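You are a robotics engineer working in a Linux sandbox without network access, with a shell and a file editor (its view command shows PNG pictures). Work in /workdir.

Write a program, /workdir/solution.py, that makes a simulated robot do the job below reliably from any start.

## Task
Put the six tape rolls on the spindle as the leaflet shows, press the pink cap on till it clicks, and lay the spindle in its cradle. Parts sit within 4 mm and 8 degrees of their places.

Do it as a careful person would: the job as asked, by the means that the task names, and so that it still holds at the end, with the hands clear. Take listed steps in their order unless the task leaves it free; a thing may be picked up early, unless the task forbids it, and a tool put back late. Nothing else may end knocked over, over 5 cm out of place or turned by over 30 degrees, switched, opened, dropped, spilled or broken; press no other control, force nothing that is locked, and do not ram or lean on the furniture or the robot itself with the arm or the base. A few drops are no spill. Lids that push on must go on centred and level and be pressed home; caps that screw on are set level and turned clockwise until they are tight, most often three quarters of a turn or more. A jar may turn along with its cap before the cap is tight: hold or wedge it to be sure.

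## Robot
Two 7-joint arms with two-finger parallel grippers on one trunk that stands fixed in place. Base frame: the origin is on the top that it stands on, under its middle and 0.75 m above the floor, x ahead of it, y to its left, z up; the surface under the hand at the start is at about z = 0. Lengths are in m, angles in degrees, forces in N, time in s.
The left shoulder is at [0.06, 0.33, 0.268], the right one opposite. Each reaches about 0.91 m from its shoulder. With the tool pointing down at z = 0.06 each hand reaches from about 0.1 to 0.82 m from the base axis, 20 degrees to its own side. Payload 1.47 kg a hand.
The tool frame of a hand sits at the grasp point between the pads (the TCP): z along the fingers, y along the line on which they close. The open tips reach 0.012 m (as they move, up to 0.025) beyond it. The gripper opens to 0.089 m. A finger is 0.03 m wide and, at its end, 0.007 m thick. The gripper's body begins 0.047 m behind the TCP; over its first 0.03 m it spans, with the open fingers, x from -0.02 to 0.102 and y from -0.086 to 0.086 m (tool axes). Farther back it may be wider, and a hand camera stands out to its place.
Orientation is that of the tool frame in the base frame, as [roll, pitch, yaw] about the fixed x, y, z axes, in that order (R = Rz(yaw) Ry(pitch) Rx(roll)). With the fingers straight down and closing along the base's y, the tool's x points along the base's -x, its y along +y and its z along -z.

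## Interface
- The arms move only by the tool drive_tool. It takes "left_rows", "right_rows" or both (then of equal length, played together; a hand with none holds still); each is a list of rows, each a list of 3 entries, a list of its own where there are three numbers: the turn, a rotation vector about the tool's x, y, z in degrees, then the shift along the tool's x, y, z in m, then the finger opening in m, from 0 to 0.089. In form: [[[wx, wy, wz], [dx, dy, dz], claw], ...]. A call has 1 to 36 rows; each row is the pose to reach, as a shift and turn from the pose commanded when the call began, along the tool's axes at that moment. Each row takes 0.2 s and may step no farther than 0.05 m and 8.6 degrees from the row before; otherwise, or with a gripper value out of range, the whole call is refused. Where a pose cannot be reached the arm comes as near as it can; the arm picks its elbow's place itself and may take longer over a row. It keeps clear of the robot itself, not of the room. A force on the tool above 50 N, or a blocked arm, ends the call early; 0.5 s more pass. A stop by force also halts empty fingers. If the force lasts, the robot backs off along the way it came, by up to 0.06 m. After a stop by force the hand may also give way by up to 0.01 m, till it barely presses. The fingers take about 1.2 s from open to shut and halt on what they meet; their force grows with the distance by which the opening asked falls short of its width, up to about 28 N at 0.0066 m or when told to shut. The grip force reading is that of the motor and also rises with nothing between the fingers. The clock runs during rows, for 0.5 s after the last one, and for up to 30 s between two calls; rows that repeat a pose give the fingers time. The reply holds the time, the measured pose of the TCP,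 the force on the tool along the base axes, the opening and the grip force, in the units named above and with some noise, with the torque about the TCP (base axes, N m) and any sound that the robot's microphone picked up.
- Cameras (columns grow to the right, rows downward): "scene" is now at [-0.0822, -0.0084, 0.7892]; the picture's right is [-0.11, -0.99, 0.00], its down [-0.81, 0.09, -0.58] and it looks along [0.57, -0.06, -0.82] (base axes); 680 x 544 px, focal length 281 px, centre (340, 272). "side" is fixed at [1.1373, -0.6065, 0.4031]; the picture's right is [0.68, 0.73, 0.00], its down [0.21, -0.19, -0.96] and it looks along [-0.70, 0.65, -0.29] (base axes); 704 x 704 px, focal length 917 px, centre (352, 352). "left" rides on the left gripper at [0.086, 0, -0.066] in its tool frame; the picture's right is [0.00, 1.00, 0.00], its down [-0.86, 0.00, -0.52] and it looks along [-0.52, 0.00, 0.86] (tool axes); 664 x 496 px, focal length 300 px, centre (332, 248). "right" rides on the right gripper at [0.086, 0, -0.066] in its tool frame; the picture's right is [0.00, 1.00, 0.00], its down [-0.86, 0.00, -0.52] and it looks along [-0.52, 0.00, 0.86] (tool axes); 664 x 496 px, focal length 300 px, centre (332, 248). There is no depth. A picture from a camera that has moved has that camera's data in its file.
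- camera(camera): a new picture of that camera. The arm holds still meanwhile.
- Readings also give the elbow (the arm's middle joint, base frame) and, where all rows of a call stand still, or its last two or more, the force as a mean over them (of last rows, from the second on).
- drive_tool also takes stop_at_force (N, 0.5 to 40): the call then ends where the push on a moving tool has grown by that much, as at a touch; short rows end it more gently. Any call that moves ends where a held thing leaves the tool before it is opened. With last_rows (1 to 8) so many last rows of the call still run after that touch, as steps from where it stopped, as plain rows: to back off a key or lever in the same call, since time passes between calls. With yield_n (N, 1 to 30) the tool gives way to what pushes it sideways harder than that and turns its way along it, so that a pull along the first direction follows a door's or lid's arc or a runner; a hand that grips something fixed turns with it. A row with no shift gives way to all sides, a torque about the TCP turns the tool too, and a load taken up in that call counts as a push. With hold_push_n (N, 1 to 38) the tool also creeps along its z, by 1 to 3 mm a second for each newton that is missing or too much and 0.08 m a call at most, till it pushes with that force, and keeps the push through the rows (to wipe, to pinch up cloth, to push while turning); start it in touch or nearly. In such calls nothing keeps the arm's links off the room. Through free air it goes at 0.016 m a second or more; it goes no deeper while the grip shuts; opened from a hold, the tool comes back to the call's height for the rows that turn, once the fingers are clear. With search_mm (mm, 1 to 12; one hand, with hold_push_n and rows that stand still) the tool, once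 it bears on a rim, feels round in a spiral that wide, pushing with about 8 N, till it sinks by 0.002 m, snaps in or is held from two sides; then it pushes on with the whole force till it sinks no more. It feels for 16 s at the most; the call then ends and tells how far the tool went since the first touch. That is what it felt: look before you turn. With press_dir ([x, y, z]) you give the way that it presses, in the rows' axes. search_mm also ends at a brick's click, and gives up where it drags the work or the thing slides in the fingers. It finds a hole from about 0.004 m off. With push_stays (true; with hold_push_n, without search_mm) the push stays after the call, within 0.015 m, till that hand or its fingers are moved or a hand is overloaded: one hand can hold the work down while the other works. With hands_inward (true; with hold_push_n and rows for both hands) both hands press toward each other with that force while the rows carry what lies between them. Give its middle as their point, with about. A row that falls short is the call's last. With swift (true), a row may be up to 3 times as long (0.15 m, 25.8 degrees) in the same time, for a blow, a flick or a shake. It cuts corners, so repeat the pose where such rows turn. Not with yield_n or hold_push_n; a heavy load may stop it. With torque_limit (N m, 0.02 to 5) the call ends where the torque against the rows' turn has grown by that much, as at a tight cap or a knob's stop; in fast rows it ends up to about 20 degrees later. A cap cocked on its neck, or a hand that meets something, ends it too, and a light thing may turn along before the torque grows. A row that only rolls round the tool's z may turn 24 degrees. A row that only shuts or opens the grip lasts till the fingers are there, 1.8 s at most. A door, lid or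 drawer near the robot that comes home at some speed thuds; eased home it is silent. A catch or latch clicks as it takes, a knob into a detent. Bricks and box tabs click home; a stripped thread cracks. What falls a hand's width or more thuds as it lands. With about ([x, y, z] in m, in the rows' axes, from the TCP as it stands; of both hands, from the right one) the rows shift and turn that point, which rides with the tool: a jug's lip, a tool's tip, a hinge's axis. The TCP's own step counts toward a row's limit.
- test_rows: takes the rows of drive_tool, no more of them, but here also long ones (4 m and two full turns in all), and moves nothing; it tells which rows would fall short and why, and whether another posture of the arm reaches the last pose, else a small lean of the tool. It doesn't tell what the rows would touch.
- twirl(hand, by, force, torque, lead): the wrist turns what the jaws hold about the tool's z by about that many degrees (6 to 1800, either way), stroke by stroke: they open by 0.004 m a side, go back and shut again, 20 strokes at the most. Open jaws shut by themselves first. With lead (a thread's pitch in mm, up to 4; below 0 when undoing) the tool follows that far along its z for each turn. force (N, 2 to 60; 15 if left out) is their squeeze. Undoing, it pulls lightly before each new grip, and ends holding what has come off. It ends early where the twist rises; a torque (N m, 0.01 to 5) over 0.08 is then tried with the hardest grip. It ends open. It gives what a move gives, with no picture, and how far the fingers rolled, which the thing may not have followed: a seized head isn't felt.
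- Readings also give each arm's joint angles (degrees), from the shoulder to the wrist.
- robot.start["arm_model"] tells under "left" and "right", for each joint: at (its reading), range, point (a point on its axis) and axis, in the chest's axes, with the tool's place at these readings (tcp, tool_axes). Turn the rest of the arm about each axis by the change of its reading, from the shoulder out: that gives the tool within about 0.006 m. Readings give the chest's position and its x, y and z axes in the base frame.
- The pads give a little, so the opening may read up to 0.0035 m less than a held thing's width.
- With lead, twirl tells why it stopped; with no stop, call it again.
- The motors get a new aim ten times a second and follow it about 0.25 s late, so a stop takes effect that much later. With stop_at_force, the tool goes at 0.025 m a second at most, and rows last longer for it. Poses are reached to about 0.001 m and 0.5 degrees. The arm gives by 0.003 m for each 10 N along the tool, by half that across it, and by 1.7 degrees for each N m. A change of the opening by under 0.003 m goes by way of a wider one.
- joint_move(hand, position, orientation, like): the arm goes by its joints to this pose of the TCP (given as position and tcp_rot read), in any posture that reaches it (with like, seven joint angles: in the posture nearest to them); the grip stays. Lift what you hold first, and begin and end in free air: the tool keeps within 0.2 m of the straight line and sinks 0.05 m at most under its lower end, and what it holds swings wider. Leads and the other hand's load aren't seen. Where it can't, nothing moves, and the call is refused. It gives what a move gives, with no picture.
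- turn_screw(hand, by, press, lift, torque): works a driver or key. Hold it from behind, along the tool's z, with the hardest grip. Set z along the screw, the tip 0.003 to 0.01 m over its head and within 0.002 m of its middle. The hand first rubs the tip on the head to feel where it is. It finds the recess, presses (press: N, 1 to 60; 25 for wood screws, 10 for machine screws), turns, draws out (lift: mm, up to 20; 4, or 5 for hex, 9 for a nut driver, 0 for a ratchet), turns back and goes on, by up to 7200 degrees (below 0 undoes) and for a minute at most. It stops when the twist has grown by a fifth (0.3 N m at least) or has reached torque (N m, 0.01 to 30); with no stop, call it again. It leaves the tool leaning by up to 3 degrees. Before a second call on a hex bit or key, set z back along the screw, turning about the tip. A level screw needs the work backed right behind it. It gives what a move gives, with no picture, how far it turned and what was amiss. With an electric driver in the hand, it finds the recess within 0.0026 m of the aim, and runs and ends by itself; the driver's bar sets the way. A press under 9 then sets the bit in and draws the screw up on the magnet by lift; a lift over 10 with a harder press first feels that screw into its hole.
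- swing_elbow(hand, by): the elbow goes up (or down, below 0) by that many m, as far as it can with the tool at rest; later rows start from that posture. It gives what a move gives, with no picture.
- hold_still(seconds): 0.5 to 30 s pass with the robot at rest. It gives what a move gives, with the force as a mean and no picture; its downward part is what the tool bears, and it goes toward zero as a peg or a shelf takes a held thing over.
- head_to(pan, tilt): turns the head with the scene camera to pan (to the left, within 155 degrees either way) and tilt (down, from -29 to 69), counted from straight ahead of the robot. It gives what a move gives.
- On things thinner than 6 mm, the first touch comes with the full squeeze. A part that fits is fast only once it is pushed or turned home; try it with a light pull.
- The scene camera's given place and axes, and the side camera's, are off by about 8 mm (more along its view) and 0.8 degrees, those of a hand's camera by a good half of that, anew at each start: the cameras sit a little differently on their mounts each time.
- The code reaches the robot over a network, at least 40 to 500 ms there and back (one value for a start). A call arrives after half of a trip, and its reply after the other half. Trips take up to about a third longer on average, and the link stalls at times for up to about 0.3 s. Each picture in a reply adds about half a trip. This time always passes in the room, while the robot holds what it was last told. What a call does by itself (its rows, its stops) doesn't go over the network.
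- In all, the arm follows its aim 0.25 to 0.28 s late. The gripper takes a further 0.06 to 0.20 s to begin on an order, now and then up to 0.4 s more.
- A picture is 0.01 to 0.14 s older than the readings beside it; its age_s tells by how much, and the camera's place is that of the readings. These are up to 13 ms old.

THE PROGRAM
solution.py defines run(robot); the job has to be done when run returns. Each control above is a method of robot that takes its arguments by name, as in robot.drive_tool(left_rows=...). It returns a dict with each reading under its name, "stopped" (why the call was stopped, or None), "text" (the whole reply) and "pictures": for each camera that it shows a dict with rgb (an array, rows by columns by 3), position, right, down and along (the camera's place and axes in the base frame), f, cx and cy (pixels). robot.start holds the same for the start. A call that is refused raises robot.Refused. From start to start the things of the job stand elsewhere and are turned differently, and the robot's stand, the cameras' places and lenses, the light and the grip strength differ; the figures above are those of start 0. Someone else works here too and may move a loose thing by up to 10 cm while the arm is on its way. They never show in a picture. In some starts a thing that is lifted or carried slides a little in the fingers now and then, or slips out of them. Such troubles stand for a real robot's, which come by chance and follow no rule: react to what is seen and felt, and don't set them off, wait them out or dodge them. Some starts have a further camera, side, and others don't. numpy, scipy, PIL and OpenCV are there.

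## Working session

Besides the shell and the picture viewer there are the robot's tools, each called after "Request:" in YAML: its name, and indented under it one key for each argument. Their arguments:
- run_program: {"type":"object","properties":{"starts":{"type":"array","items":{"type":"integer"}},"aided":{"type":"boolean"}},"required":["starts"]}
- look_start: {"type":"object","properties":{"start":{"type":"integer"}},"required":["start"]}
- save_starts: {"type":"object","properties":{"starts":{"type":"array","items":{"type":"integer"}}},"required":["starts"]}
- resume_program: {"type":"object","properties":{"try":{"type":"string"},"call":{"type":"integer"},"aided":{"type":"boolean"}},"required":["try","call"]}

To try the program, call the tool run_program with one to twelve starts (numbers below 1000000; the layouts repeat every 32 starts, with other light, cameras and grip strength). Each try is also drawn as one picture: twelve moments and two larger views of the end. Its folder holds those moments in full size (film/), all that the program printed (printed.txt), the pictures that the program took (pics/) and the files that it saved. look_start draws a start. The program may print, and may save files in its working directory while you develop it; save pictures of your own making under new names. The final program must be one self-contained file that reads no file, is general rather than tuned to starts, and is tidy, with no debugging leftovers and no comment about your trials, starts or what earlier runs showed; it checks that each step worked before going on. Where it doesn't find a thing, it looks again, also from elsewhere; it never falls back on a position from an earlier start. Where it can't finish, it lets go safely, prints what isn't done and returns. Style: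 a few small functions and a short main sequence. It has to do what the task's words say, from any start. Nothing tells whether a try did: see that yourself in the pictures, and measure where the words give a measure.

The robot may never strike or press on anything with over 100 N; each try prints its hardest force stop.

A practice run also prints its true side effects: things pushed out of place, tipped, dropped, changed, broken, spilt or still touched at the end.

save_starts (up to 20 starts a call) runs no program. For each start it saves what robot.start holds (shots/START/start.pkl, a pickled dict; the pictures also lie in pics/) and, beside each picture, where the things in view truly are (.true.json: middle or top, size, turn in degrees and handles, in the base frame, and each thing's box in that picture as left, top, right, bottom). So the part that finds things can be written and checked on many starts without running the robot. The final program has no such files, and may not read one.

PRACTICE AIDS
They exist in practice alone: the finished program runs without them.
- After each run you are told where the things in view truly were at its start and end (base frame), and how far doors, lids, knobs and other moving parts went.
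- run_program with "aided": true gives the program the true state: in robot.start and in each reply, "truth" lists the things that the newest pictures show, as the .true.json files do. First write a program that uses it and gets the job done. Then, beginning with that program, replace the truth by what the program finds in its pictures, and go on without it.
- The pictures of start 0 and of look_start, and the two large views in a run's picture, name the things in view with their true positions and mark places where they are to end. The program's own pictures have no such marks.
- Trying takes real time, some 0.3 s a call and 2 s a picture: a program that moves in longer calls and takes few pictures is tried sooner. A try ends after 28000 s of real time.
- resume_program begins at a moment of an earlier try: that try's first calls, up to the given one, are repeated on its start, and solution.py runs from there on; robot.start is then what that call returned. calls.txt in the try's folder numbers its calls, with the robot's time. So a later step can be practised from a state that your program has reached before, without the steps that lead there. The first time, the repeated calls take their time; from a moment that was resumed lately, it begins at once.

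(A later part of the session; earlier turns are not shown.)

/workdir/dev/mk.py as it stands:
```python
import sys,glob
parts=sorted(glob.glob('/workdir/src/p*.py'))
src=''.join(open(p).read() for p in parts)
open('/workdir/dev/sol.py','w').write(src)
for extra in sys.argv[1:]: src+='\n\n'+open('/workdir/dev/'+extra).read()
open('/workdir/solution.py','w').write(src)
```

Request:
run_program:
  starts: [23,54,55,56,57,60,61,62,63,86,87,91]
  aided: true

```text
start 23: the program ran to its end; ended at 621 s after 319 calls; force stops 0; side effects: none; picture: runs/026_start23/film.png
truly, at the start (base frame, m): wooden cradle middle [0.516, -0.04, 0.036], turned 90.0 degrees; tape spindle middle [0.348, 0.027, 0.075], turned 33.0 degrees; red tape roll middle [0.49, 0.253, 0.008], turned 21.0 degrees; orange tape roll middle [0.345, -0.25, 0.016], turned -75.0 degrees; yellow tape roll middle [0.414, -0.111, 0.016], turned 106.0 degrees; green tape roll middle [0.59, -0.022, 0.013], turned -100.0 degrees; blue tape roll middle [0.579, -0.143, 0.016], turned 81.0 degrees; purple tape roll middle [0.499, 0.134, 0.016], turned -141.0 degrees; end cap middle [0.576, 0.147, 0.012], turned 176.0 degrees; rack leaflet middle [0.19, 0.027, 0.133], turned 94.0 degrees; tape board middle [0.45, -0.04, 0.012], turned 90.0 degrees
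truly, at the end (base frame, m): wooden cradle middle [0.516, -0.04, 0.036], turned 90.0 degrees; tape spindle middle [0.517, -0.041, 0.052], turned 0.0 degrees; red tape roll middle [0.517, -0.002, 0.051], turned 0.0 degrees; orange tape roll middle [0.517, -0.017, 0.051], turned 0.0 degrees; yellow tape roll middle [0.516, -0.034, 0.051], turned 180.0 degrees; green tape roll middle [0.516, -0.049, 0.051], turned 180.0 degrees; blue tape roll middle [0.516, -0.064, 0.051], turned 180.0 degrees; purple tape roll middle [0.517, -0.08, 0.051], turned 180.0 degrees; end cap middle [0.517, -0.091, 0.052], turned 180.0 degrees; tape board middle [0.45, -0.04, 0.012], turned 90.0 degrees

start 54: the program ran to its end; ended at 769 s after 335 calls; force stops 0; side effects: none; picture: runs/026_start54/film.png
truly, at the start (base frame, m): wooden cradle middle [0.549, 0.133, 0.035], turned -10.0 degrees; tape spindle middle [0.41, 0.282, 0.075], turned 76.0 degrees; red tape roll middle [0.389, 0.147, 0.016], turned -33.0 degrees; orange tape roll middle [0.422, -0.195, 0.016], turned 115.0 degrees; yellow tape roll middle [0.336, 0.057, 0.016], turned -66.0 degrees; green tape roll middle [0.47, -0.07, 0.016], turned 111.0 degrees; blue tape roll middle [0.555, -0.053, 0.016], turned -47.0 degrees; purple tape roll middle [0.483, 0.399, 0.008], turned -65.0 degrees; end cap middle [0.6, 0.239, 0.008], turned 30.0 degrees; rack leaflet middle [0.177, 0.02, 0.133], turned 91.0 degrees; tape board middle [0.45, 0.06, 0.012], turned 90.0 degrees
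truly, at the end (base frame, m): wooden cradle middle [0.549, 0.133, 0.035], turned -10.0 degrees; tape spindle middle [0.549, 0.133, 0.051], turned 81.0 degrees; red tape roll middle [0.587, 0.127, 0.049], turned 49.0 degrees; orange tape roll middle [0.572, 0.129, 0.049], turned -101.0 degrees; yellow tape roll middle [0.556, 0.132, 0.05], turned 80.0 degrees; green tape roll middle [0.541, 0.135, 0.05], turned 82.0 degrees; blue tape roll middle [0.526, 0.137, 0.051], turned -98.0 degrees; purple tape roll middle [0.511, 0.14, 0.051], turned -98.0 degrees; end cap middle [0.5, 0.142, 0.052], turned -11.0 degrees; tape board middle [0.45, 0.06, 0.012], turned 90.0 degrees

start 55: the program ran to its end; ended at 720 s after 336 calls; force stops 0; side effects: none; picture: runs/026_start55/film.png
truly, at the start (base frame, m): wooden cradle middle [0.516, -0.04, 0.036], turned 90.0 degrees; tape spindle middle [0.348, 0.027, 0.075], turned 33.0 degrees; red tape roll middle [0.49, 0.253, 0.008], turned 21.0 degrees; orange tape roll middle [0.345, -0.25, 0.016], turned -75.0 degrees; yellow tape roll middle [0.414, -0.111, 0.016], turned 106.0 degrees; green tape roll middle [0.59, -0.022, 0.013], turned -100.0 degrees; blue tape roll middle [0.579, -0.143, 0.016], turned 81.0 degrees; purple tape roll middle [0.499, 0.134, 0.016], turned -141.0 degrees; end cap middle [0.576, 0.147, 0.012], turned 176.0 degrees; tape board middle [0.45, -0.04, 0.012], turned 90.0 degrees; rack leaflet middle [0.19, 0.027, 0.133], turned 94.0 degrees
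truly, at the end (base frame, m): wooden cradle middle [0.516, -0.04, 0.036], turned 90.0 degrees; tape spindle middle [0.516, -0.041, 0.052], turned 0.0 degrees; red tape roll middle [0.516, -0.002, 0.051], turned 0.0 degrees; orange tape roll middle [0.516, -0.018, 0.051], turned 0.0 degrees; yellow tape roll middle [0.515, -0.034, 0.051], turned -180.0 degrees; green tape roll middle [0.515, -0.049, 0.051], turned -180.0 degrees; blue tape roll middle [0.515, -0.064, 0.051], turned -180.0 degrees; purple tape roll middle [0.516, -0.079, 0.051], turned -180.0 degrees; end cap middle [0.516, -0.091, 0.052], turned -180.0 degrees; tape board middle [0.45, -0.04, 0.012], turned 90.0 degrees

start 56: the program ran to its end; ended at 679 s after 326 calls; force stops 0; side effects: none; picture: runs/026_start56/film.png
truly, at the start (base frame, m): wooden cradle middle [0.361, 0.088, 0.036], turned 157.0 degrees; tape spindle middle [0.606, -0.156, 0.067], turned -29.0 degrees; red tape roll middle [0.531, 0.14, 0.016], turned 83.0 degrees; orange tape roll middle [0.597, -0.249, 0.012], turned 66.0 degrees; yellow tape roll middle [0.374, 0.212, 0.016], turned 30.0 degrees; green tape roll middle [0.486, -0.333, 0.008], turned -118.0 degrees; blue tape roll middle [0.338, -0.163, 0.016], turned -123.0 degrees; purple tape roll middle [0.556, 0.303, 0.008], turned 99.0 degrees; end cap middle [0.54, 0.073, 0.012], turned 104.0 degrees; tape board middle [0.45, -0.04, 0.012], turned 90.0 degrees; rack leaflet middle [0.175, -0.04, 0.133], turned 90.0 degrees
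truly, at the end (base frame, m): wooden cradle middle [0.361, 0.088, 0.036], turned 158.0 degrees; tape spindle middle [0.362, 0.088, 0.052], turned 68.0 degrees; red tape roll middle [0.326, 0.102, 0.051], turned 68.0 degrees; orange tape roll middle [0.34, 0.097, 0.051], turned -112.0 degrees; yellow tape roll middle [0.354, 0.091, 0.051], turned 68.0 degrees; green tape roll middle [0.37, 0.085, 0.051], turned 68.0 degrees; blue tape roll middle [0.384, 0.079, 0.051], turned 68.0 degrees; purple tape roll middle [0.398, 0.073, 0.051], turned -62.0 degrees; end cap middle [0.408, 0.069, 0.052], turned -112.0 degrees; tape board middle [0.45, -0.04, 0.012], turned 90.0 degrees

start 57: the program ran to its end; ended at 673 s after 317 calls; force stops 0; side effects: none; picture: runs/026_start57/film.png
truly, at the start (base frame, m): wooden cradle middle [0.56, -0.029, 0.036], turned 130.0 degrees; tape spindle middle [0.48, 0.272, 0.075], turned 45.0 degrees; red tape roll middle [0.331, 0.275, 0.016], turned 81.0 degrees; orange tape roll middle [0.515, -0.212, 0.013], turned 67.0 degrees; yellow tape roll middle [0.56, 0.288, 0.016], turned -117.0 degrees; green tape roll middle [0.443, -0.218, 0.012], turned -1.0 degrees; blue tape roll middle [0.354, 0.137, 0.016], turned 67.0 degrees; purple tape roll middle [0.459, 0.354, 0.008], turned 124.0 degrees; end cap middle [0.553, 0.089, 0.012], turned -148.0 degrees; tape board middle [0.45, 0.06, 0.012], turned 90.0 degrees; rack leaflet middle [0.196, -0.003, 0.133], turned 87.0 degrees
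truly, at the end (base frame, m): wooden cradle middle [0.56, -0.029, 0.036], turned 130.0 degrees; tape spindle middle [0.56, -0.028, 0.052], turned 40.0 degrees; red tape roll middle [0.584, -0.058, 0.051], turned 40.0 degrees; orange tape roll middle [0.574, -0.046, 0.051], turned 39.0 degrees; yellow tape roll middle [0.565, -0.034, 0.051], turned -141.0 degrees; green tape roll middle [0.555, -0.022, 0.051], turned 39.0 degrees; blue tape roll middle [0.545, -0.011, 0.051], turned 40.0 degrees; purple tape roll middle [0.536, 0.002, 0.051], turned 40.0 degrees; end cap middle [0.528, 0.01, 0.052], turned -140.0 degrees; tape board middle [0.45, 0.06, 0.012], turned 90.0 degrees

start 60: the program ran to its end; ended at 685 s after 335 calls; force stops 0; side effects: none; picture: runs/026_start60/film.png
truly, at the start (base frame, m): wooden cradle middle [0.532, -0.057, 0.036], turned 90.0 degrees; tape spindle middle [0.6, 0.052, 0.067], turned 131.0 degrees; red tape roll middle [0.572, 0.158, 0.016], turned -23.0 degrees; orange tape roll middle [0.4, -0.291, 0.016], turned 41.0 degrees; yellow tape roll middle [0.329, 0.031, 0.016], turned 129.0 degrees; green tape roll middle [0.551, -0.275, 0.016], turned 122.0 degrees; blue tape roll middle [0.635, -0.169, 0.008], turned -25.0 degrees; purple tape roll middle [0.369, -0.082, 0.016], turned 172.0 degrees; end cap middle [0.546, -0.184, 0.012], turned -73.0 degrees; rack leaflet middle [0.178, 0.019, 0.133], turned 91.0 degrees; tape board middle [0.45, -0.04, 0.012], turned 90.0 degrees
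truly, at the end (base frame, m): wooden cradle middle [0.532, -0.057, 0.036], turned 90.0 degrees; tape spindle middle [0.532, -0.058, 0.052], turned 180.0 degrees; red tape roll middle [0.532, -0.02, 0.051], turned 0.0 degrees; orange tape roll middle [0.532, -0.036, 0.051], turned 180.0 degrees; yellow tape roll middle [0.532, -0.051, 0.051], turned 179.0 degrees; green tape roll middle [0.532, -0.066, 0.051], turned 179.0 degrees; blue tape roll middle [0.532, -0.081, 0.051], turned 0.0 degrees; purple tape roll middle [0.532, -0.097, 0.051], turned 179.0 degrees; end cap middle [0.532, -0.108, 0.052], turned 0.0 degrees; tape board middle [0.45, -0.04, 0.012], turned 90.0 degrees

start 61: the program ran to its end; ended at 704 s after 318 calls; force stops 0; side effects: none; picture: runs/026_start61/film.png
truly, at the start (base frame, m): wooden cradle middle [0.439, -0.367, 0.033], turned 3.0 degrees; tape spindle middle [0.513, -0.173, 0.075], turned -102.0 degrees; red tape roll middle [0.581, 0.181, 0.012], turned -81.0 degrees; orange tape roll middle [0.357, -0.159, 0.016], turned 61.0 degrees; yellow tape roll middle [0.365, 0.089, 0.016], turned -179.0 degrees; green tape roll middle [0.593, -0.096, 0.013], turned -26.0 degrees; blue tape roll middle [0.575, -0.257, 0.016], turned -14.0 degrees; purple tape roll middle [0.429, 0.181, 0.013], turned -122.0 degrees; end cap middle [0.617, 0.035, 0.004], turned -53.0 degrees; rack leaflet middle [0.185, -0.04, 0.133], turned 86.0 degrees; tape board middle [0.45, -0.09, 0.012], turned 90.0 degrees
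truly, at the end (base frame, m): wooden cradle middle [0.439, -0.367, 0.033], turned 3.0 degrees; tape spindle middle [0.439, -0.37, 0.048], turned -87.0 degrees; red tape roll middle [0.401, -0.372, 0.047], turned -87.0 degrees; orange tape roll middle [0.416, -0.371, 0.047], turned 93.0 degrees; yellow tape roll middle [0.432, -0.371, 0.047], turned -86.0 degrees; green tape roll middle [0.447, -0.37, 0.047], turned 93.0 degrees; blue tape roll middle [0.463, -0.369, 0.047], turned 93.0 degrees; purple tape roll middle [0.478, -0.368, 0.047], turned -87.0 degrees; end cap middle [0.489, -0.368, 0.048], turned -87.0 degrees; tape board middle [0.45, -0.09, 0.012], turned 90.0 degrees

start 62: the program ran to its end; ended at 617 s after 320 calls; force stops 0; side effects: none; picture: runs/026_start62/film.png
truly, at the start (base frame, m): wooden cradle middle [0.556, -0.035, 0.036], turned 56.0 degrees; tape spindle middle [0.5, -0.227, 0.075], turned 76.0 degrees; red tape roll middle [0.571, 0.251, 0.008], turned -6.0 degrees; orange tape roll middle [0.515, -0.148, 0.016], turned 98.0 degrees; yellow tape roll middle [0.344, 0.107, 0.016], turned 11.0 degrees; green tape roll middle [0.341, -0.174, 0.016], turned 1.0 degrees; blue tape roll middle [0.548, -0.331, 0.008], turned 138.0 degrees; purple tape roll middle [0.48, 0.155, 0.016], turned -103.0 degrees; end cap middle [0.43, 0.229, 0.01], turned 76.0 degrees; tape board middle [0.45, -0.04, 0.012], turned 90.0 degrees; rack leaflet middle [0.18, 0.02, 0.133], turned 91.0 degrees
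truly, at the end (base frame, m): wooden cradle middle [0.556, -0.035, 0.036], turned 56.0 degrees; tape spindle middle [0.555, -0.035, 0.052], turned 146.0 degrees; red tape roll middle [0.577, -0.003, 0.051], turned 146.0 degrees; orange tape roll middle [0.568, -0.016, 0.051], turned 146.0 degrees; yellow tape roll middle [0.559, -0.03, 0.051], turned 146.0 degrees; green tape roll middle [0.551, -0.042, 0.051], turned 146.0 degrees; blue tape roll middle [0.543, -0.055, 0.051], turned -34.0 degrees; purple tape roll middle [0.534, -0.067, 0.051], turned -34.0 degrees; end cap middle [0.528, -0.077, 0.052], turned 146.0 degrees; tape board middle [0.45, -0.04, 0.012], turned 90.0 degrees

start 63: the program ran to its end; ended at 721 s after 377 calls; force stops 0; side effects: none; picture: runs/026_start63/film.png
truly, at the start (base frame, m): wooden cradle middle [0.596, -0.09, 0.033], turned -107.0 degrees; tape spindle middle [0.467, -0.308, 0.067], turned 128.0 degrees; red tape roll middle [0.455, -0.014, 0.016], turned -72.0 degrees; orange tape roll middle [0.357, 0.168, 0.016], turned -176.0 degrees; yellow tape roll middle [0.495, 0.063, 0.016], turned -54.0 degrees; green tape roll middle [0.562, -0.335, 0.008], turned -137.0 degrees; blue tape roll middle [0.445, -0.152, 0.016], turned 147.0 degrees; purple tape roll middle [0.621, 0.057, 0.008], turned 175.0 degrees; end cap middle [0.336, -0.192, 0.012], turned 134.0 degrees; tape board middle [0.45, -0.04, 0.012], turned 90.0 degrees; rack leaflet middle [0.173, 0.028, 0.133], turned 86.0 degrees
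truly, at the end (base frame, m): wooden cradle middle [0.596, -0.09, 0.033], turned -107.0 degrees; tape spindle middle [0.598, -0.091, 0.048], turned -20.0 degrees; red tape roll middle [0.609, -0.054, 0.046], turned 127.0 degrees; orange tape roll middle [0.605, -0.068, 0.047], turned 171.0 degrees; yellow tape roll middle [0.6, -0.084, 0.047], turned -15.0 degrees; green tape roll middle [0.595, -0.099, 0.048], turned -7.0 degrees; blue tape roll middle [0.591, -0.113, 0.048], turned -18.0 degrees; purple tape roll middle [0.586, -0.128, 0.049], turned -145.0 degrees; end cap middle [0.583, -0.139, 0.05], turned -19.0 degrees; tape board middle [0.45, -0.04, 0.012], turned 90.0 degrees
Setback: the pink cap is not in the fingers.

start 86: the program ran to its end; ended at 711 s after 334 calls; force stops 0; side effects: none; picture: runs/026_start86/film.png
truly, at the start (base frame, m): wooden cradle middle [0.549, 0.133, 0.035], turned -10.0 degrees; tape spindle middle [0.41, 0.282, 0.075], turned 76.0 degrees; red tape roll middle [0.389, 0.147, 0.016], turned -33.0 degrees; orange tape roll middle [0.422, -0.195, 0.016], turned 115.0 degrees; yellow tape roll middle [0.336, 0.057, 0.016], turned -66.0 degrees; green tape roll middle [0.47, -0.07, 0.016], turned 111.0 degrees; blue tape roll middle [0.555, -0.053, 0.016], turned -46.0 degrees; purple tape roll middle [0.483, 0.4, 0.008], turned -65.0 degrees; end cap middle [0.6, 0.239, 0.008], turned 30.0 degrees; rack leaflet middle [0.177, 0.02, 0.133], turned 91.0 degrees; tape board middle [0.45, 0.06, 0.012], turned 90.0 degrees
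truly, at the end (base frame, m): wooden cradle middle [0.549, 0.133, 0.035], turned -10.0 degrees; tape spindle middle [0.549, 0.133, 0.051], turned 80.0 degrees; red tape roll middle [0.587, 0.127, 0.049], turned -95.0 degrees; orange tape roll middle [0.57, 0.129, 0.049], turned -101.0 degrees; yellow tape roll middle [0.555, 0.132, 0.05], turned -99.0 degrees; green tape roll middle [0.54, 0.134, 0.05], turned 82.0 degrees; blue tape roll middle [0.526, 0.137, 0.051], turned 77.0 degrees; purple tape roll middle [0.511, 0.139, 0.051], turned -98.0 degrees; end cap middle [0.499, 0.141, 0.052], turned 80.0 degrees; tape board middle [0.45, 0.06, 0.012], turned 90.0 degrees

start 87: the program ran to its end; ended at 626 s after 324 calls; force stops 0; side effects: none; picture: runs/026_start87/film.png
truly, at the start (base frame, m): wooden cradle middle [0.516, -0.04, 0.036], turned 90.0 degrees; tape spindle middle [0.348, 0.027, 0.075], turned 33.0 degrees; red tape roll middle [0.49, 0.253, 0.008], turned 21.0 degrees; orange tape roll middle [0.345, -0.25, 0.016], turned -75.0 degrees; yellow tape roll middle [0.414, -0.111, 0.016], turned 106.0 degrees; green tape roll middle [0.59, -0.022, 0.013], turned -100.0 degrees; blue tape roll middle [0.579, -0.143, 0.016], turned 81.0 degrees; purple tape roll middle [0.499, 0.134, 0.016], turned -141.0 degrees; end cap middle [0.576, 0.147, 0.012], turned 176.0 degrees; tape board middle [0.45, -0.04, 0.012], turned 90.0 degrees; rack leaflet middle [0.19, 0.027, 0.133], turned 94.0 degrees
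truly, at the end (base frame, m): wooden cradle middle [0.516, -0.04, 0.036], turned 90.0 degrees; tape spindle middle [0.517, -0.041, 0.052], turned 0.0 degrees; red tape roll middle [0.517, -0.002, 0.051], turned 0.0 degrees; orange tape roll middle [0.516, -0.019, 0.051], turned -1.0 degrees; yellow tape roll middle [0.516, -0.034, 0.051], turned 180.0 degrees; green tape roll middle [0.516, -0.049, 0.051], turned 180.0 degrees; blue tape roll middle [0.517, -0.064, 0.051], turned 180.0 degrees; purple tape roll middle [0.516, -0.08, 0.051], turned 180.0 degrees; end cap middle [0.516, -0.091, 0.052], turned 180.0 degrees; tape board middle [0.45, -0.04, 0.012], turned 90.0 degrees

start 91: the program ran to its end; ended at 754 s after 322 calls; force stops 0; side effects: none; picture: runs/026_start91/film.png
truly, at the start (base frame, m): wooden cradle middle [0.551, 0.065, 0.036], turned -58.0 degrees; tape spindle middle [0.504, 0.346, 0.067], turned -40.0 degrees; red tape roll middle [0.605, 0.182, 0.008], turned 154.0 degrees; orange tape roll middle [0.316, 0.067, 0.015], turned 172.0 degrees; yellow tape roll middle [0.404, 0.237, 0.016], turned -57.0 degrees; green tape roll middle [0.438, -0.171, 0.016], turned 35.0 degrees; blue tape roll middle [0.565, -0.067, 0.016], turned -124.0 degrees; purple tape roll middle [0.315, 0.278, 0.014], turned -135.0 degrees; end cap middle [0.601, 0.3, 0.004], turned 23.0 degrees; rack leaflet middle [0.174, 0.011, 0.133], turned 92.0 degrees; tape board middle [0.45, 0.06, 0.012], turned 90.0 degrees
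truly, at the end (base frame, m): wooden cradle middle [0.551, 0.065, 0.036], turned -58.0 degrees; tape spindle middle [0.551, 0.065, 0.052], turned -147.0 degrees; red tape roll middle [0.572, 0.032, 0.051], turned 33.0 degrees; orange tape roll middle [0.563, 0.046, 0.051], turned -147.0 degrees; yellow tape roll middle [0.555, 0.059, 0.051], turned 33.0 degrees; green tape roll middle [0.547, 0.072, 0.051], turned 33.0 degrees; blue tape roll middle [0.538, 0.085, 0.051], turned -147.0 degrees; purple tape roll middle [0.53, 0.097, 0.051], turned 33.0 degrees; end cap middle [0.524, 0.107, 0.052], turned 33.0 degrees; tape board middle [0.45, 0.06, 0.012], turned 90.0 degrees
truly, parts that move: pink mailer left front ear turns from 90 (shut) to 0 (open) degrees: -0 at the start, -0 to -0 on the way, -0 at the end
```

```bash
cd /workdir/dev && ls; python3 st.py 026 2>&1 | tail -80
```

```text
a.txt
arm_ov.py
b.txt
b1.txt
b2.txt
ba.py
band.txt
base.pkl
bs.py
cf.py
col.py
cs.py
cs2.py
dims.py
ds.py
ed.py
env.sh
final_v1.py
fit.py
grip.py
hooks.py
ih.py
inject.py
inject2.py
kin0.py
lab.py
mk.py
mkrack.py
off.py
off.txt
p1_old.py
pl.py
pl0.txt
pl2.py
pl2.txt
probe_survey.py
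rack
rect.py
rf.py
rk.py
rk_now.txt
rk_plain.txt
room.py
rp.py
s26.py
sa.py
sl.py
sol.py
st.py
t.py
t1.py
t2.py
t3.py
t4.py
t5.py
t6.py
t_arm.py
u.py
v0.py
026_start23 END cpu 189 leaflet 30 y 535 
026_start54 END cpu 218 leaflet 27 y 611 
026_start55 END cpu 208 leaflet 30 y 571 {'press_cap': 4}
026_start56 END cpu 203 leaflet 28 y 558 {'lay_down': 2}
026_start57 END cpu 195 leaflet 46 y 646 
026_start60 END cpu 213 leaflet 33 y 574 
026_start61 END cpu 198 leaflet 24 y 624 
026_start62 END cpu 184 leaflet 33 y 516 
026_start63 END cpu 219 leaflet 36 y 602 
      [press_cap] #269 'thud'
      [press_cap] TROUBLE the pink cap is not in the fingers
026_start86 END cpu 213 leaflet 26 y 645 
026_start87 END cpu 205 leaflet 30 y 569 {'stand_spindle': 2}
026_start91 END cpu 200 leaflet 27 y 621 {'press_cap': 2}
cradle1 38 median 0.64 lowest [0.53, 0.55, 0.57, 0.58, 0.58, 0.59, 0.59, 0.59]
cradleN 13 median 0.8 lowest [0.73, 0.75, 0.75, 0.77, 0.79, 0.79, 0.8, 0.8]
leafletN 13 median 0.48 lowest [0.43, 0.44, 0.44, 0.45, 0.46, 0.47, 0.48, 0.49]
loaded spindle1 98 median 0.7 lowest [0.56, 0.57, 0.57, 0.58, 0.58, 0.58, 0.59, 0.59]
pink cap1 79 median 0.81 lowest [0.65, 0.68, 0.69, 0.69, 0.69, 0.69, 0.7, 0.7]
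pink capN 15 median 0.89 lowest [0.04, 0.12, 0.82, 0.84, 0.86, 0.86, 0.88, 0.89]
roll1 513 median 0.82 lowest [0.56, 0.58, 0.61, 0.61, 0.61, 0.61, 0.62, 0.63]
rollN 72 median 0.85 lowest [0.67, 0.72, 0.72, 0.73, 0.74, 0.77, 0.77, 0.78]
socket1 13 median 0.8 lowest [0.7, 0.74, 0.74, 0.78, 0.79, 0.8, 0.8, 0.82]
spindle1 329 median 0.69 lowest [0.4, 0.41, 0.43, 0.45, 0.49, 0.52, 0.52, 0.52]
spindleN 14 median 0.71 lowest [0.26, 0.67, 0.68, 0.69, 0.7, 0.7, 0.71, 0.71]
```

```bash
cd /workdir/dev && python3 mk.py && wc /workdir/solution.py && grep -n -i "truth\|hook\|open(\|pickle\|inject\|imwrite" /workdir/solution.py; sed -n 1,330p /workdir/solution.py
```

```text
 1065  6604 53929 /workdir/solution.py
"""Build the washi tape rack: rolls onto the spindle, cap on, spindle into the cradle.

The spindle is loaded while it stands in the wooden socket on the mat. Things are found by
their colour and measured by fitting their outlines to the pictures of the hand cameras.
Poses are 4 x 4 matrices in the base frame; lengths are in m, profiles in mm, angles in degrees.
"""
import re
from contextlib import suppress
from functools import cached_property
from itertools import chain, product

import cv2
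import numpy as np
from numpy.linalg import inv, norm
from scipy.spatial.transform import Rotation

ROLLS = ("red", "orange", "yellow", "green", "blue", "purple")  # the leaflet's order
MM = 0.001


class Trouble(Exception):
    """A step did not work out."""


# ---------------------------------------------------------------- geometry

def twist(steps):
    """Poses from rows of three shifts and a rotation vector."""
    steps = np.asarray(steps, float)
    pose = np.zeros(steps.shape[:-1] + (4, 4))
    turns = Rotation.from_rotvec(steps[..., 3:].reshape(-1, 3), degrees=True)
    pose[..., :3, :3] = turns.as_matrix().reshape(steps.shape[:-1] + (3, 3))
    pose[..., :3, 3], pose[..., 3, 3] = steps[..., :3], 1
    return pose


def shift(x=0, y=0, z=0):
    return twist(np.stack(np.broadcast_arrays(x, y, z, 0, 0, 0), -1))


def turn(x=0, y=0, z=0):
    return twist(np.stack(np.broadcast_arrays(0, 0, 0, x, y, z), -1))


def turn_of(pose):
    return Rotation.from_matrix(pose[..., :3, :3]).as_rotvec(degrees=True)


def levelled(pose, direction=(0, 0, 1)):
    """The pose turned about its own z till its y is square to this direction."""
    x, y, _ = direction @ pose[:3, :3]
    return pose @ turn(z=np.degrees(np.arctan2(y, x)))


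def placed(pose, points):
    return points @ np.swapaxes(pose[..., :3, :3], -1, -2) + pose[..., None, :3, 3]


def unit(vectors):
    return vectors / (norm(vectors, axis=-1, keepdims=True) + 1e-12)


def grid(*axes):
    return np.stack(np.meshgrid(*axes, indexing="ij"), -1)


def polygon_distance(corners, a, b):
    """Signed distance of the points (a, b) from a polygon, below 0 inside."""
    side = np.roll(corners, -1, 0) - corners
    a, b = a[..., None] - corners[:, 0], b[..., None] - corners[:, 1]
    along = np.clip((a * side[:, 0] + b * side[:, 1]) / (side ** 2).sum(1), 0, 1)
    distance = np.hypot(a - along * side[:, 0], b - along * side[:, 1]).min(-1)
    crossed = ((b >= 0) != (b >= side[:, 1])) & ((a * side[:, 1] < b * side[:, 0]) == (side[:, 1] > 0))
    return np.where(crossed.sum(-1) % 2, -distance, distance)


def line(start, end):
    count = int(np.clip(norm(np.subtract(end, start)) / (3 * MM), 2, 40))
    return np.linspace(start, end, count + 2)[1:-1]


class Round:
    """A profile of (radius, z) turned about an upright axis. A radius below 0 closes an end."""

    def __init__(self, profile, x=0, z=0):
        self.profile, self.middle = np.array(profile) * MM, np.array([x, 0, z]) * MM
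        radius, heights = self.profile[:, 0].max(), self.profile[:, 1]
        self.bounds = self.middle + [[-radius, -radius, heights.min()], [radius, radius, heights.max()]]

    def distance(self, points):
        x, y, z = np.moveaxis(points - self.middle, -1, 0)
        return polygon_distance(self.profile, np.hypot(x, y), z)

    def curves(self, eye):
        x, y, _ = eye - self.middle
        for (radius, z), (next_radius, next_z) in zip(self.profile, np.roll(self.profile, -1, 0)):
            if radius > 0:
                angle = np.linspace(0, 2 * np.pi, int(radius / (0.4 * MM)) + 6, endpoint=False)
                yield self.middle + np.stack([radius * np.cos(angle), radius * np.sin(angle), z + 0 * angle], 1)
            if 0 < radius == next_radius < np.hypot(x, y) and next_z > z:
                for angle in np.arctan2(y, x) + np.arccos(radius / np.hypot(x, y)) * np.array([-1, 1]):
                    rim = radius * np.cos(angle), radius * np.sin(angle)
                    yield self.middle + line((*rim, z), (*rim, next_z))


class Prism:
    """A profile of (y, z) drawn out along x."""

    def __init__(self, profile, *ends):
        self.profile, self.ends = np.array(profile) * MM, np.array(ends) * MM
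        self.bounds = np.c_[self.ends, [self.profile.min(0), self.profile.max(0)]]

    def distance(self, points):
        x, y, z = np.moveaxis(points, -1, 0)
        across, along = polygon_distance(self.profile, y, z), np.maximum(self.ends[0] - x, x - self.ends[1])
        return np.where((across > 0) & (along > 0), np.hypot(across, along), np.maximum(across, along))

    def curves(self, eye):
        for corner, following in zip(self.profile, np.roll(self.profile, -1, 0)):
            yield line((self.ends[0], *corner), (self.ends[1], *corner))
            for x in self.ends:
                yield line((x, *corner), (x, *following))


class Thing:
    """A rigid thing: its looks, the ways it may lie, be held and be set down, and its pose once it is found."""

    def __init__(self, name, colours, parts, lies=(), width=None, grasps=(), rests=()):
        self.name, self.colours, self.parts, self.lies, self.pose = name, colours, parts, lies, None
        self.width, self.grasps, self.rests = width, grasps, rests
        corners = np.vstack([part.bounds for part in parts])
        self.bounds = np.array([corners.min(0), corners.max(0)])
        self.corners = grid(*self.bounds.T).reshape(-1, 3)

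    def distance(self, points, within=0.03):
        """Signed distance of points from the thing; beyond `within` it is only a lower bound."""
        local = placed(inv(self.pose), points)
        x, y, z = np.moveaxis(np.maximum(self.bounds[0] - local, local - self.bounds[1]), -1, 0)
        distance = np.maximum(np.maximum(x, y), z)
        near = distance < within
        distance[near] = np.min([part.distance(local[near]) for part in self.parts], 0)
        return distance

    def outline(self, eye):
        """Points and directions of the edges that a camera at `eye` may see, in the thing's frame."""
        curves = [curve for part in self.parts for curve in part.curves(placed(inv(self.pose), eye[None])[0])]
        return np.vstack(curves), unit(np.vstack([np.gradient(curve, axis=0) for curve in curves]))

    def scatter(self, low, high):
        """Points at a signed distance from `low` to `high`, in the thing's frame."""
        points = np.random.default_rng(0).uniform(self.bounds[0] - high, self.bounds[1] + high, (20000, 3))
        distance = np.min([part.distance(points) for part in self.parts], 0)
        return points[(low < distance) & (distance < high)]

    @cached_property
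    def filling(self):
        return self.scatter(-1, -MM)[:200]


# ---------------------------------------------------------------- the things of the job

SHADES = {  # (hue, saturation) of each colour, with the light balanced on the mat
    "red": [(0, 0.58), (357, 0.42)], "orange": [(27, 0.6), (25, 0.48)], "yellow": [(53, 0.6), (56, 0.42)],
    "green": [(142, 0.4), (100, 0.4)], "blue": [(216, 0.58), (215, 0.42)], "purple": [(258, 0.45), (255, 0.33)],
    "pink": [(330, 0.4), (315, 0.25)], "white": [(45, 0.09), (210, 0.07)], "mat": [(209, 0.2)],
    "wood": [(31, 0.47), (33, 0.4), (33, 0.32)], "table": [(41, 0.37), (42, 0.29), (46, 0.22)]}
MAT_RGB = np.array([0.9, 1.0, 1.1])

ROLL = [(22.45, -7.2), (22.45, 7.2), (16.9, 7.2), (15.4, 7.2), (15.4, -7.2), (16.9, -7.2)]
CAP = [(21, -3.75), (21, 3.75), (5.1, 3.75), (5.1, -3.75)]
SPINDLE = [(-9, -67), (5, -67), (5, -53), (21, -53), (21, -46), (14.3, -46), (14.3, 43.7), (12, 47), (4.9, 47),
           (4.9, 66.2), (-9, 66.2)]
RACK = [*SPINDLE[:5], (22.45, -46), (22.45, 44), (14, 44), (14, 46.8), (21, 46.8), (21, 54.2), (4.9, 54.2),
        *SPINDLE[-2:]]
SOCKET = [(18, 8), (18, 23), (5.2, 23), (5.2, 8)]
CRADLE_END = [(29.7, 12.4), (19.7, 40), (16, 56), (8.7, 56), (5.7, 52), (5.7, 42), (2.5, 39)]
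SEATS = dict(zip(ROLLS, np.arange(-38.5, 38, 15)), pink=50.5)  # mm along the spindle from its middle
MAT_TOP = 8  # mm above the table
SOCKET_X = -60  # mm from the mat's middle
IN_SOCKET = shift(z=0.077)  # the spindle's pose in the socket
IN_CRADLE = shift(z=0.044) @ turn(y=90)  # the spindle's pose in the cradle
EITHER_SIDE_UP = turn(x=[0, 180])
AROUND = np.arange(0, 360, 15)


def mirrored(half):
    return half + [(-y, z) for y, z in reversed(half)]


def lies(heights, tilts=(0,), yaws=(0,)):
    return [shift(z=z * MM) @ turn(z=yaw) @ turn(y=tilt) for z in heights for tilt in tilts for yaw in yaws]


def hand_down(yaw=0, pitch=0):
    """Fingers down with the camera's side toward `yaw`; `pitch` lowers that side."""
    return turn(z=yaw) @ turn(x=180) @ turn(y=-np.asarray(pitch))


def ring(colour, profile, name):
    """A roll or the cap. It is held across its rim, with the pads' lowest corner just above its underside."""
    radius, bottom = np.array(profile[0]) * MM
    grasps = []
    for pitch in (0, 12, -12, 25, -25, 40, -40, 55, -55):
        sideways = np.clip(0.6 * pitch, -9, 9) * MM
        height = bottom + 1.6 * MM + (15 * MM - abs(sideways)) * np.sin(np.radians(abs(pitch)))
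        grasp = shift(z=height) @ hand_down(0, pitch) @ shift(-sideways, 0, -fingertip(2 * radius))
        grasps += [(abs(pitch) / 25 + (pitch < 0) / 2, side @ grasp) for side in EITHER_SIDE_UP]
    ways = lies((6, 11, 16, 23, 31)) + lies([27], [90], AROUND[:12])
    rests = shift(z=MAT_TOP * MM - bottom) @ EITHER_SIDE_UP
    return Thing(name, [colour], [Round(profile)], ways, 2 * radius, grasps, rests)


def rod_grasps(width, holds):
    """Grasps across the spindle. A hold is its cost, pitch, height, and how far the tips pass the axis."""
    return [(cost, shift(z=height * MM) @ hand_down(0, pitch) @ shift(z=beyond * MM - fingertip(width)))
            for cost, pitch, height, beyond in holds]


def bare_spindle():
    ways = lies((67, 75))
    for height, tilt in ((64, 25), (54, 45), (40, 65), (23, 93)):
        ways += lies([height], [tilt], AROUND)
    holds = [(abs(pitch) / 60 + (beyond < 12) / 3, pitch, 21, beyond)
             for pitch in (0, 20, -20, 45, -45, 60, -60, 75, -75) for beyond in (12, 6)]
    rests = np.array(lies([75]) + lies([24], [95], AROUND[::6]))
    return Thing("spindle", ["white"], [Round(SPINDLE)], ways, 0.0286, rod_grasps(0.0286, holds), rests)


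def loaded_spindle():
    ways = lies([77]) + lies((27, 50), [90], AROUND)
    holds = [(abs(abs(pitch) - 70) / 40 + 2 * (beyond < 12), pitch, 0, beyond)
             for pitch in (60, -60, 70, -70, 80, -80, 90, -90) for beyond in (12, 5)]
    rests = np.array(lies([30], [90], AROUND[::6]))
    return Thing("loaded spindle", ["white", *SEATS], [Round(RACK)], ways, 0.0449, rod_grasps(0.0449, holds), rests)


def catalogue():
    floor, end, askew = mirrored([(31.6, 2.8), (31.6, 12.4)]), mirrored(CRADLE_END), np.arange(-9, 10, 3)
    cradle = [Prism(floor, -62.5, 62.5), Prism(end, 55.3, 62.7), Prism(end, -62.7, -55.3)]
    mat = [Prism(mirrored([(259.6, 0), (259.6, MAT_TOP)]), -129.6, 129.6), Round(SOCKET, x=SOCKET_X)]
    leaflet = [Prism([(0, 0), (10, 0), (143, 260), (135, 265)], -210, 210)]
    return {**{colour: ring(colour, ROLL, f"{colour} roll") for colour in ROLLS},
            "pink": ring("pink", CAP, "pink cap"), "spindle": bare_spindle(), "rack": loaded_spindle(),
            "cradle": Thing("cradle", ["wood", "orange"], cradle, lies((1, 7), [0], np.arange(0, 180, 10))),
            "mat": Thing("mat", ["mat"], mat, lies([0], [0], askew)),
            "socket": Thing("socket", ["wood"], [Round(SOCKET)]),
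            "leaflet": Thing("leaflet", ["white"], leaflet, lies([0], [0], 90 + askew))}


def fingertip(opening):
    """How far the fingertips reach beyond the TCP."""
    return np.sqrt(0.055 ** 2 - (opening / 2 - 0.009) ** 2) - 0.03


def finger_boxes(opening):
    """Corners (low, high) of the fingertips, fingers and finger links in the tool frame."""
    gap, tip = opening / 2 / MM, fingertip(opening) / MM
    boxes = np.array([[(-15, gap, tip - 11), (15, gap + 7, tip)], [(-15, gap, tip - 45), (15, gap + 13, tip - 11)],
                      [(-9, gap, -85), (9, 54 + 0.75 * gap, tip - 48)]])
    return np.vstack([boxes, np.sort(boxes * [1, -1, 1], 1)]) * MM


def hand_points(opening):
    """Points on the hand's surface in the tool frame, and the room that each is to keep."""
    body = np.array([[(-20, -50, -90), (30, 50, -47)], [(-38, -45, -150), (38, 45, -90)],
                     [(-55, -17, -115), (-30, 17, -75)], [(76, -14, -95), (106, 14, -60)],
                     [(38, -8, -125), (76, 8, -90)]]) * MM
    points, room = [], []
    for boxes, spacing, margin in ((finger_boxes(opening), 0.011, 0.001), (body, 0.018, 0.006)):
        for low, high in boxes:
            cells = grid(*(np.linspace(a, b, int((b - a) / spacing) + 2) for a, b in zip(low, high))).reshape(-1, 3)
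            points.append(cells[((cells == low) | (cells == high)).any(1)])
            room += [margin] * len(points[-1])
    return np.vstack(points), np.array(room)


# ---------------------------------------------------------------- seeing

WORKPLACE = np.array([[0.2, -0.52], [0.66, 0.52]])  # the part of the table that is searched, in x and y
BACK_STRIP = np.array([[0.1, -0.5], [0.4, 0.5]])  # and the part in which the leaflet is searched
LIKELY = 0.3  # the least support at which a thing still counts as being where it was
SURE = 0.45  # that at which it counts as found
CLEARLY = 0.6  # and that at which no better fit is looked for


def palette():
    """The colour number of each hue (degrees) and saturation (per cent)."""
    shades = [(number, *shade) for number, name in enumerate(SHADES) for shade in SHADES[name]]
    numbers, hue, saturation = np.transpose(shades)
    hues, saturations = np.moveaxis(grid(np.arange(361), np.arange(101) / 100)[:, :, None], -1, 0)
    apart = abs(saturations * np.exp(1j * np.radians(hues)) - saturation * np.exp(1j * np.radians(hue)))
    return numbers[apart.argmin(-1)].astype(np.int8)


PALETTE = palette()


class View:
    """A picture of an arm's camera."""

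    def __init__(self, arm, picture):
        self.arm, self.focal, self.centre = arm, picture["f"], np.array([picture["cx"], picture["cy"]])
        self.image = cv2.GaussianBlur(picture["rgb"].astype(np.float32), (0, 0), 0.7)
        self.nominal = shift(*picture["position"])
        axes = np.array([picture["right"], picture["down"], picture["along"]])
        self.nominal[:3, :3] = Rotation.from_matrix(axes.T).as_matrix()
        fingers = sum(self.cover(placed(arm.pose, grid(*box.T).reshape(-1, 3))) for box in finger_boxes(arm.opening))
        self.open = cv2.erode(np.uint8(fingers == 0), np.ones((11, 11), np.uint8), borderValue=0) > 0

    @property
    def pose(self):
        return self.nominal @ self.arm.mount

    def project(self, points):
        local = placed(inv(self.pose), points)
        return local[..., :2] / np.maximum(local[..., 2:], 1e-4) * self.focal + self.centre

    def scale(self, thing):
        """Pixels for each mm of the thing."""
        return self.focal * MM / norm((self.pose - thing.pose)[:3, 3])

    def cover(self, points):
        """The mask of the pixels that the hull of these points covers."""
        mask = np.zeros(self.image.shape[:2], np.uint8)
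        ahead = points[placed(inv(self.pose), points)[:, 2] > 0.01]
        return cv2.fillConvexPoly(mask, cv2.convexHull(self.project(ahead).astype(np.int32)), 1) if len(ahead) else mask

    def at(self, layer, points):
        """What a layer of the picture holds where these points show."""
        column, row = np.moveaxis(self.project(points) + 0.5, -1, 0)
```

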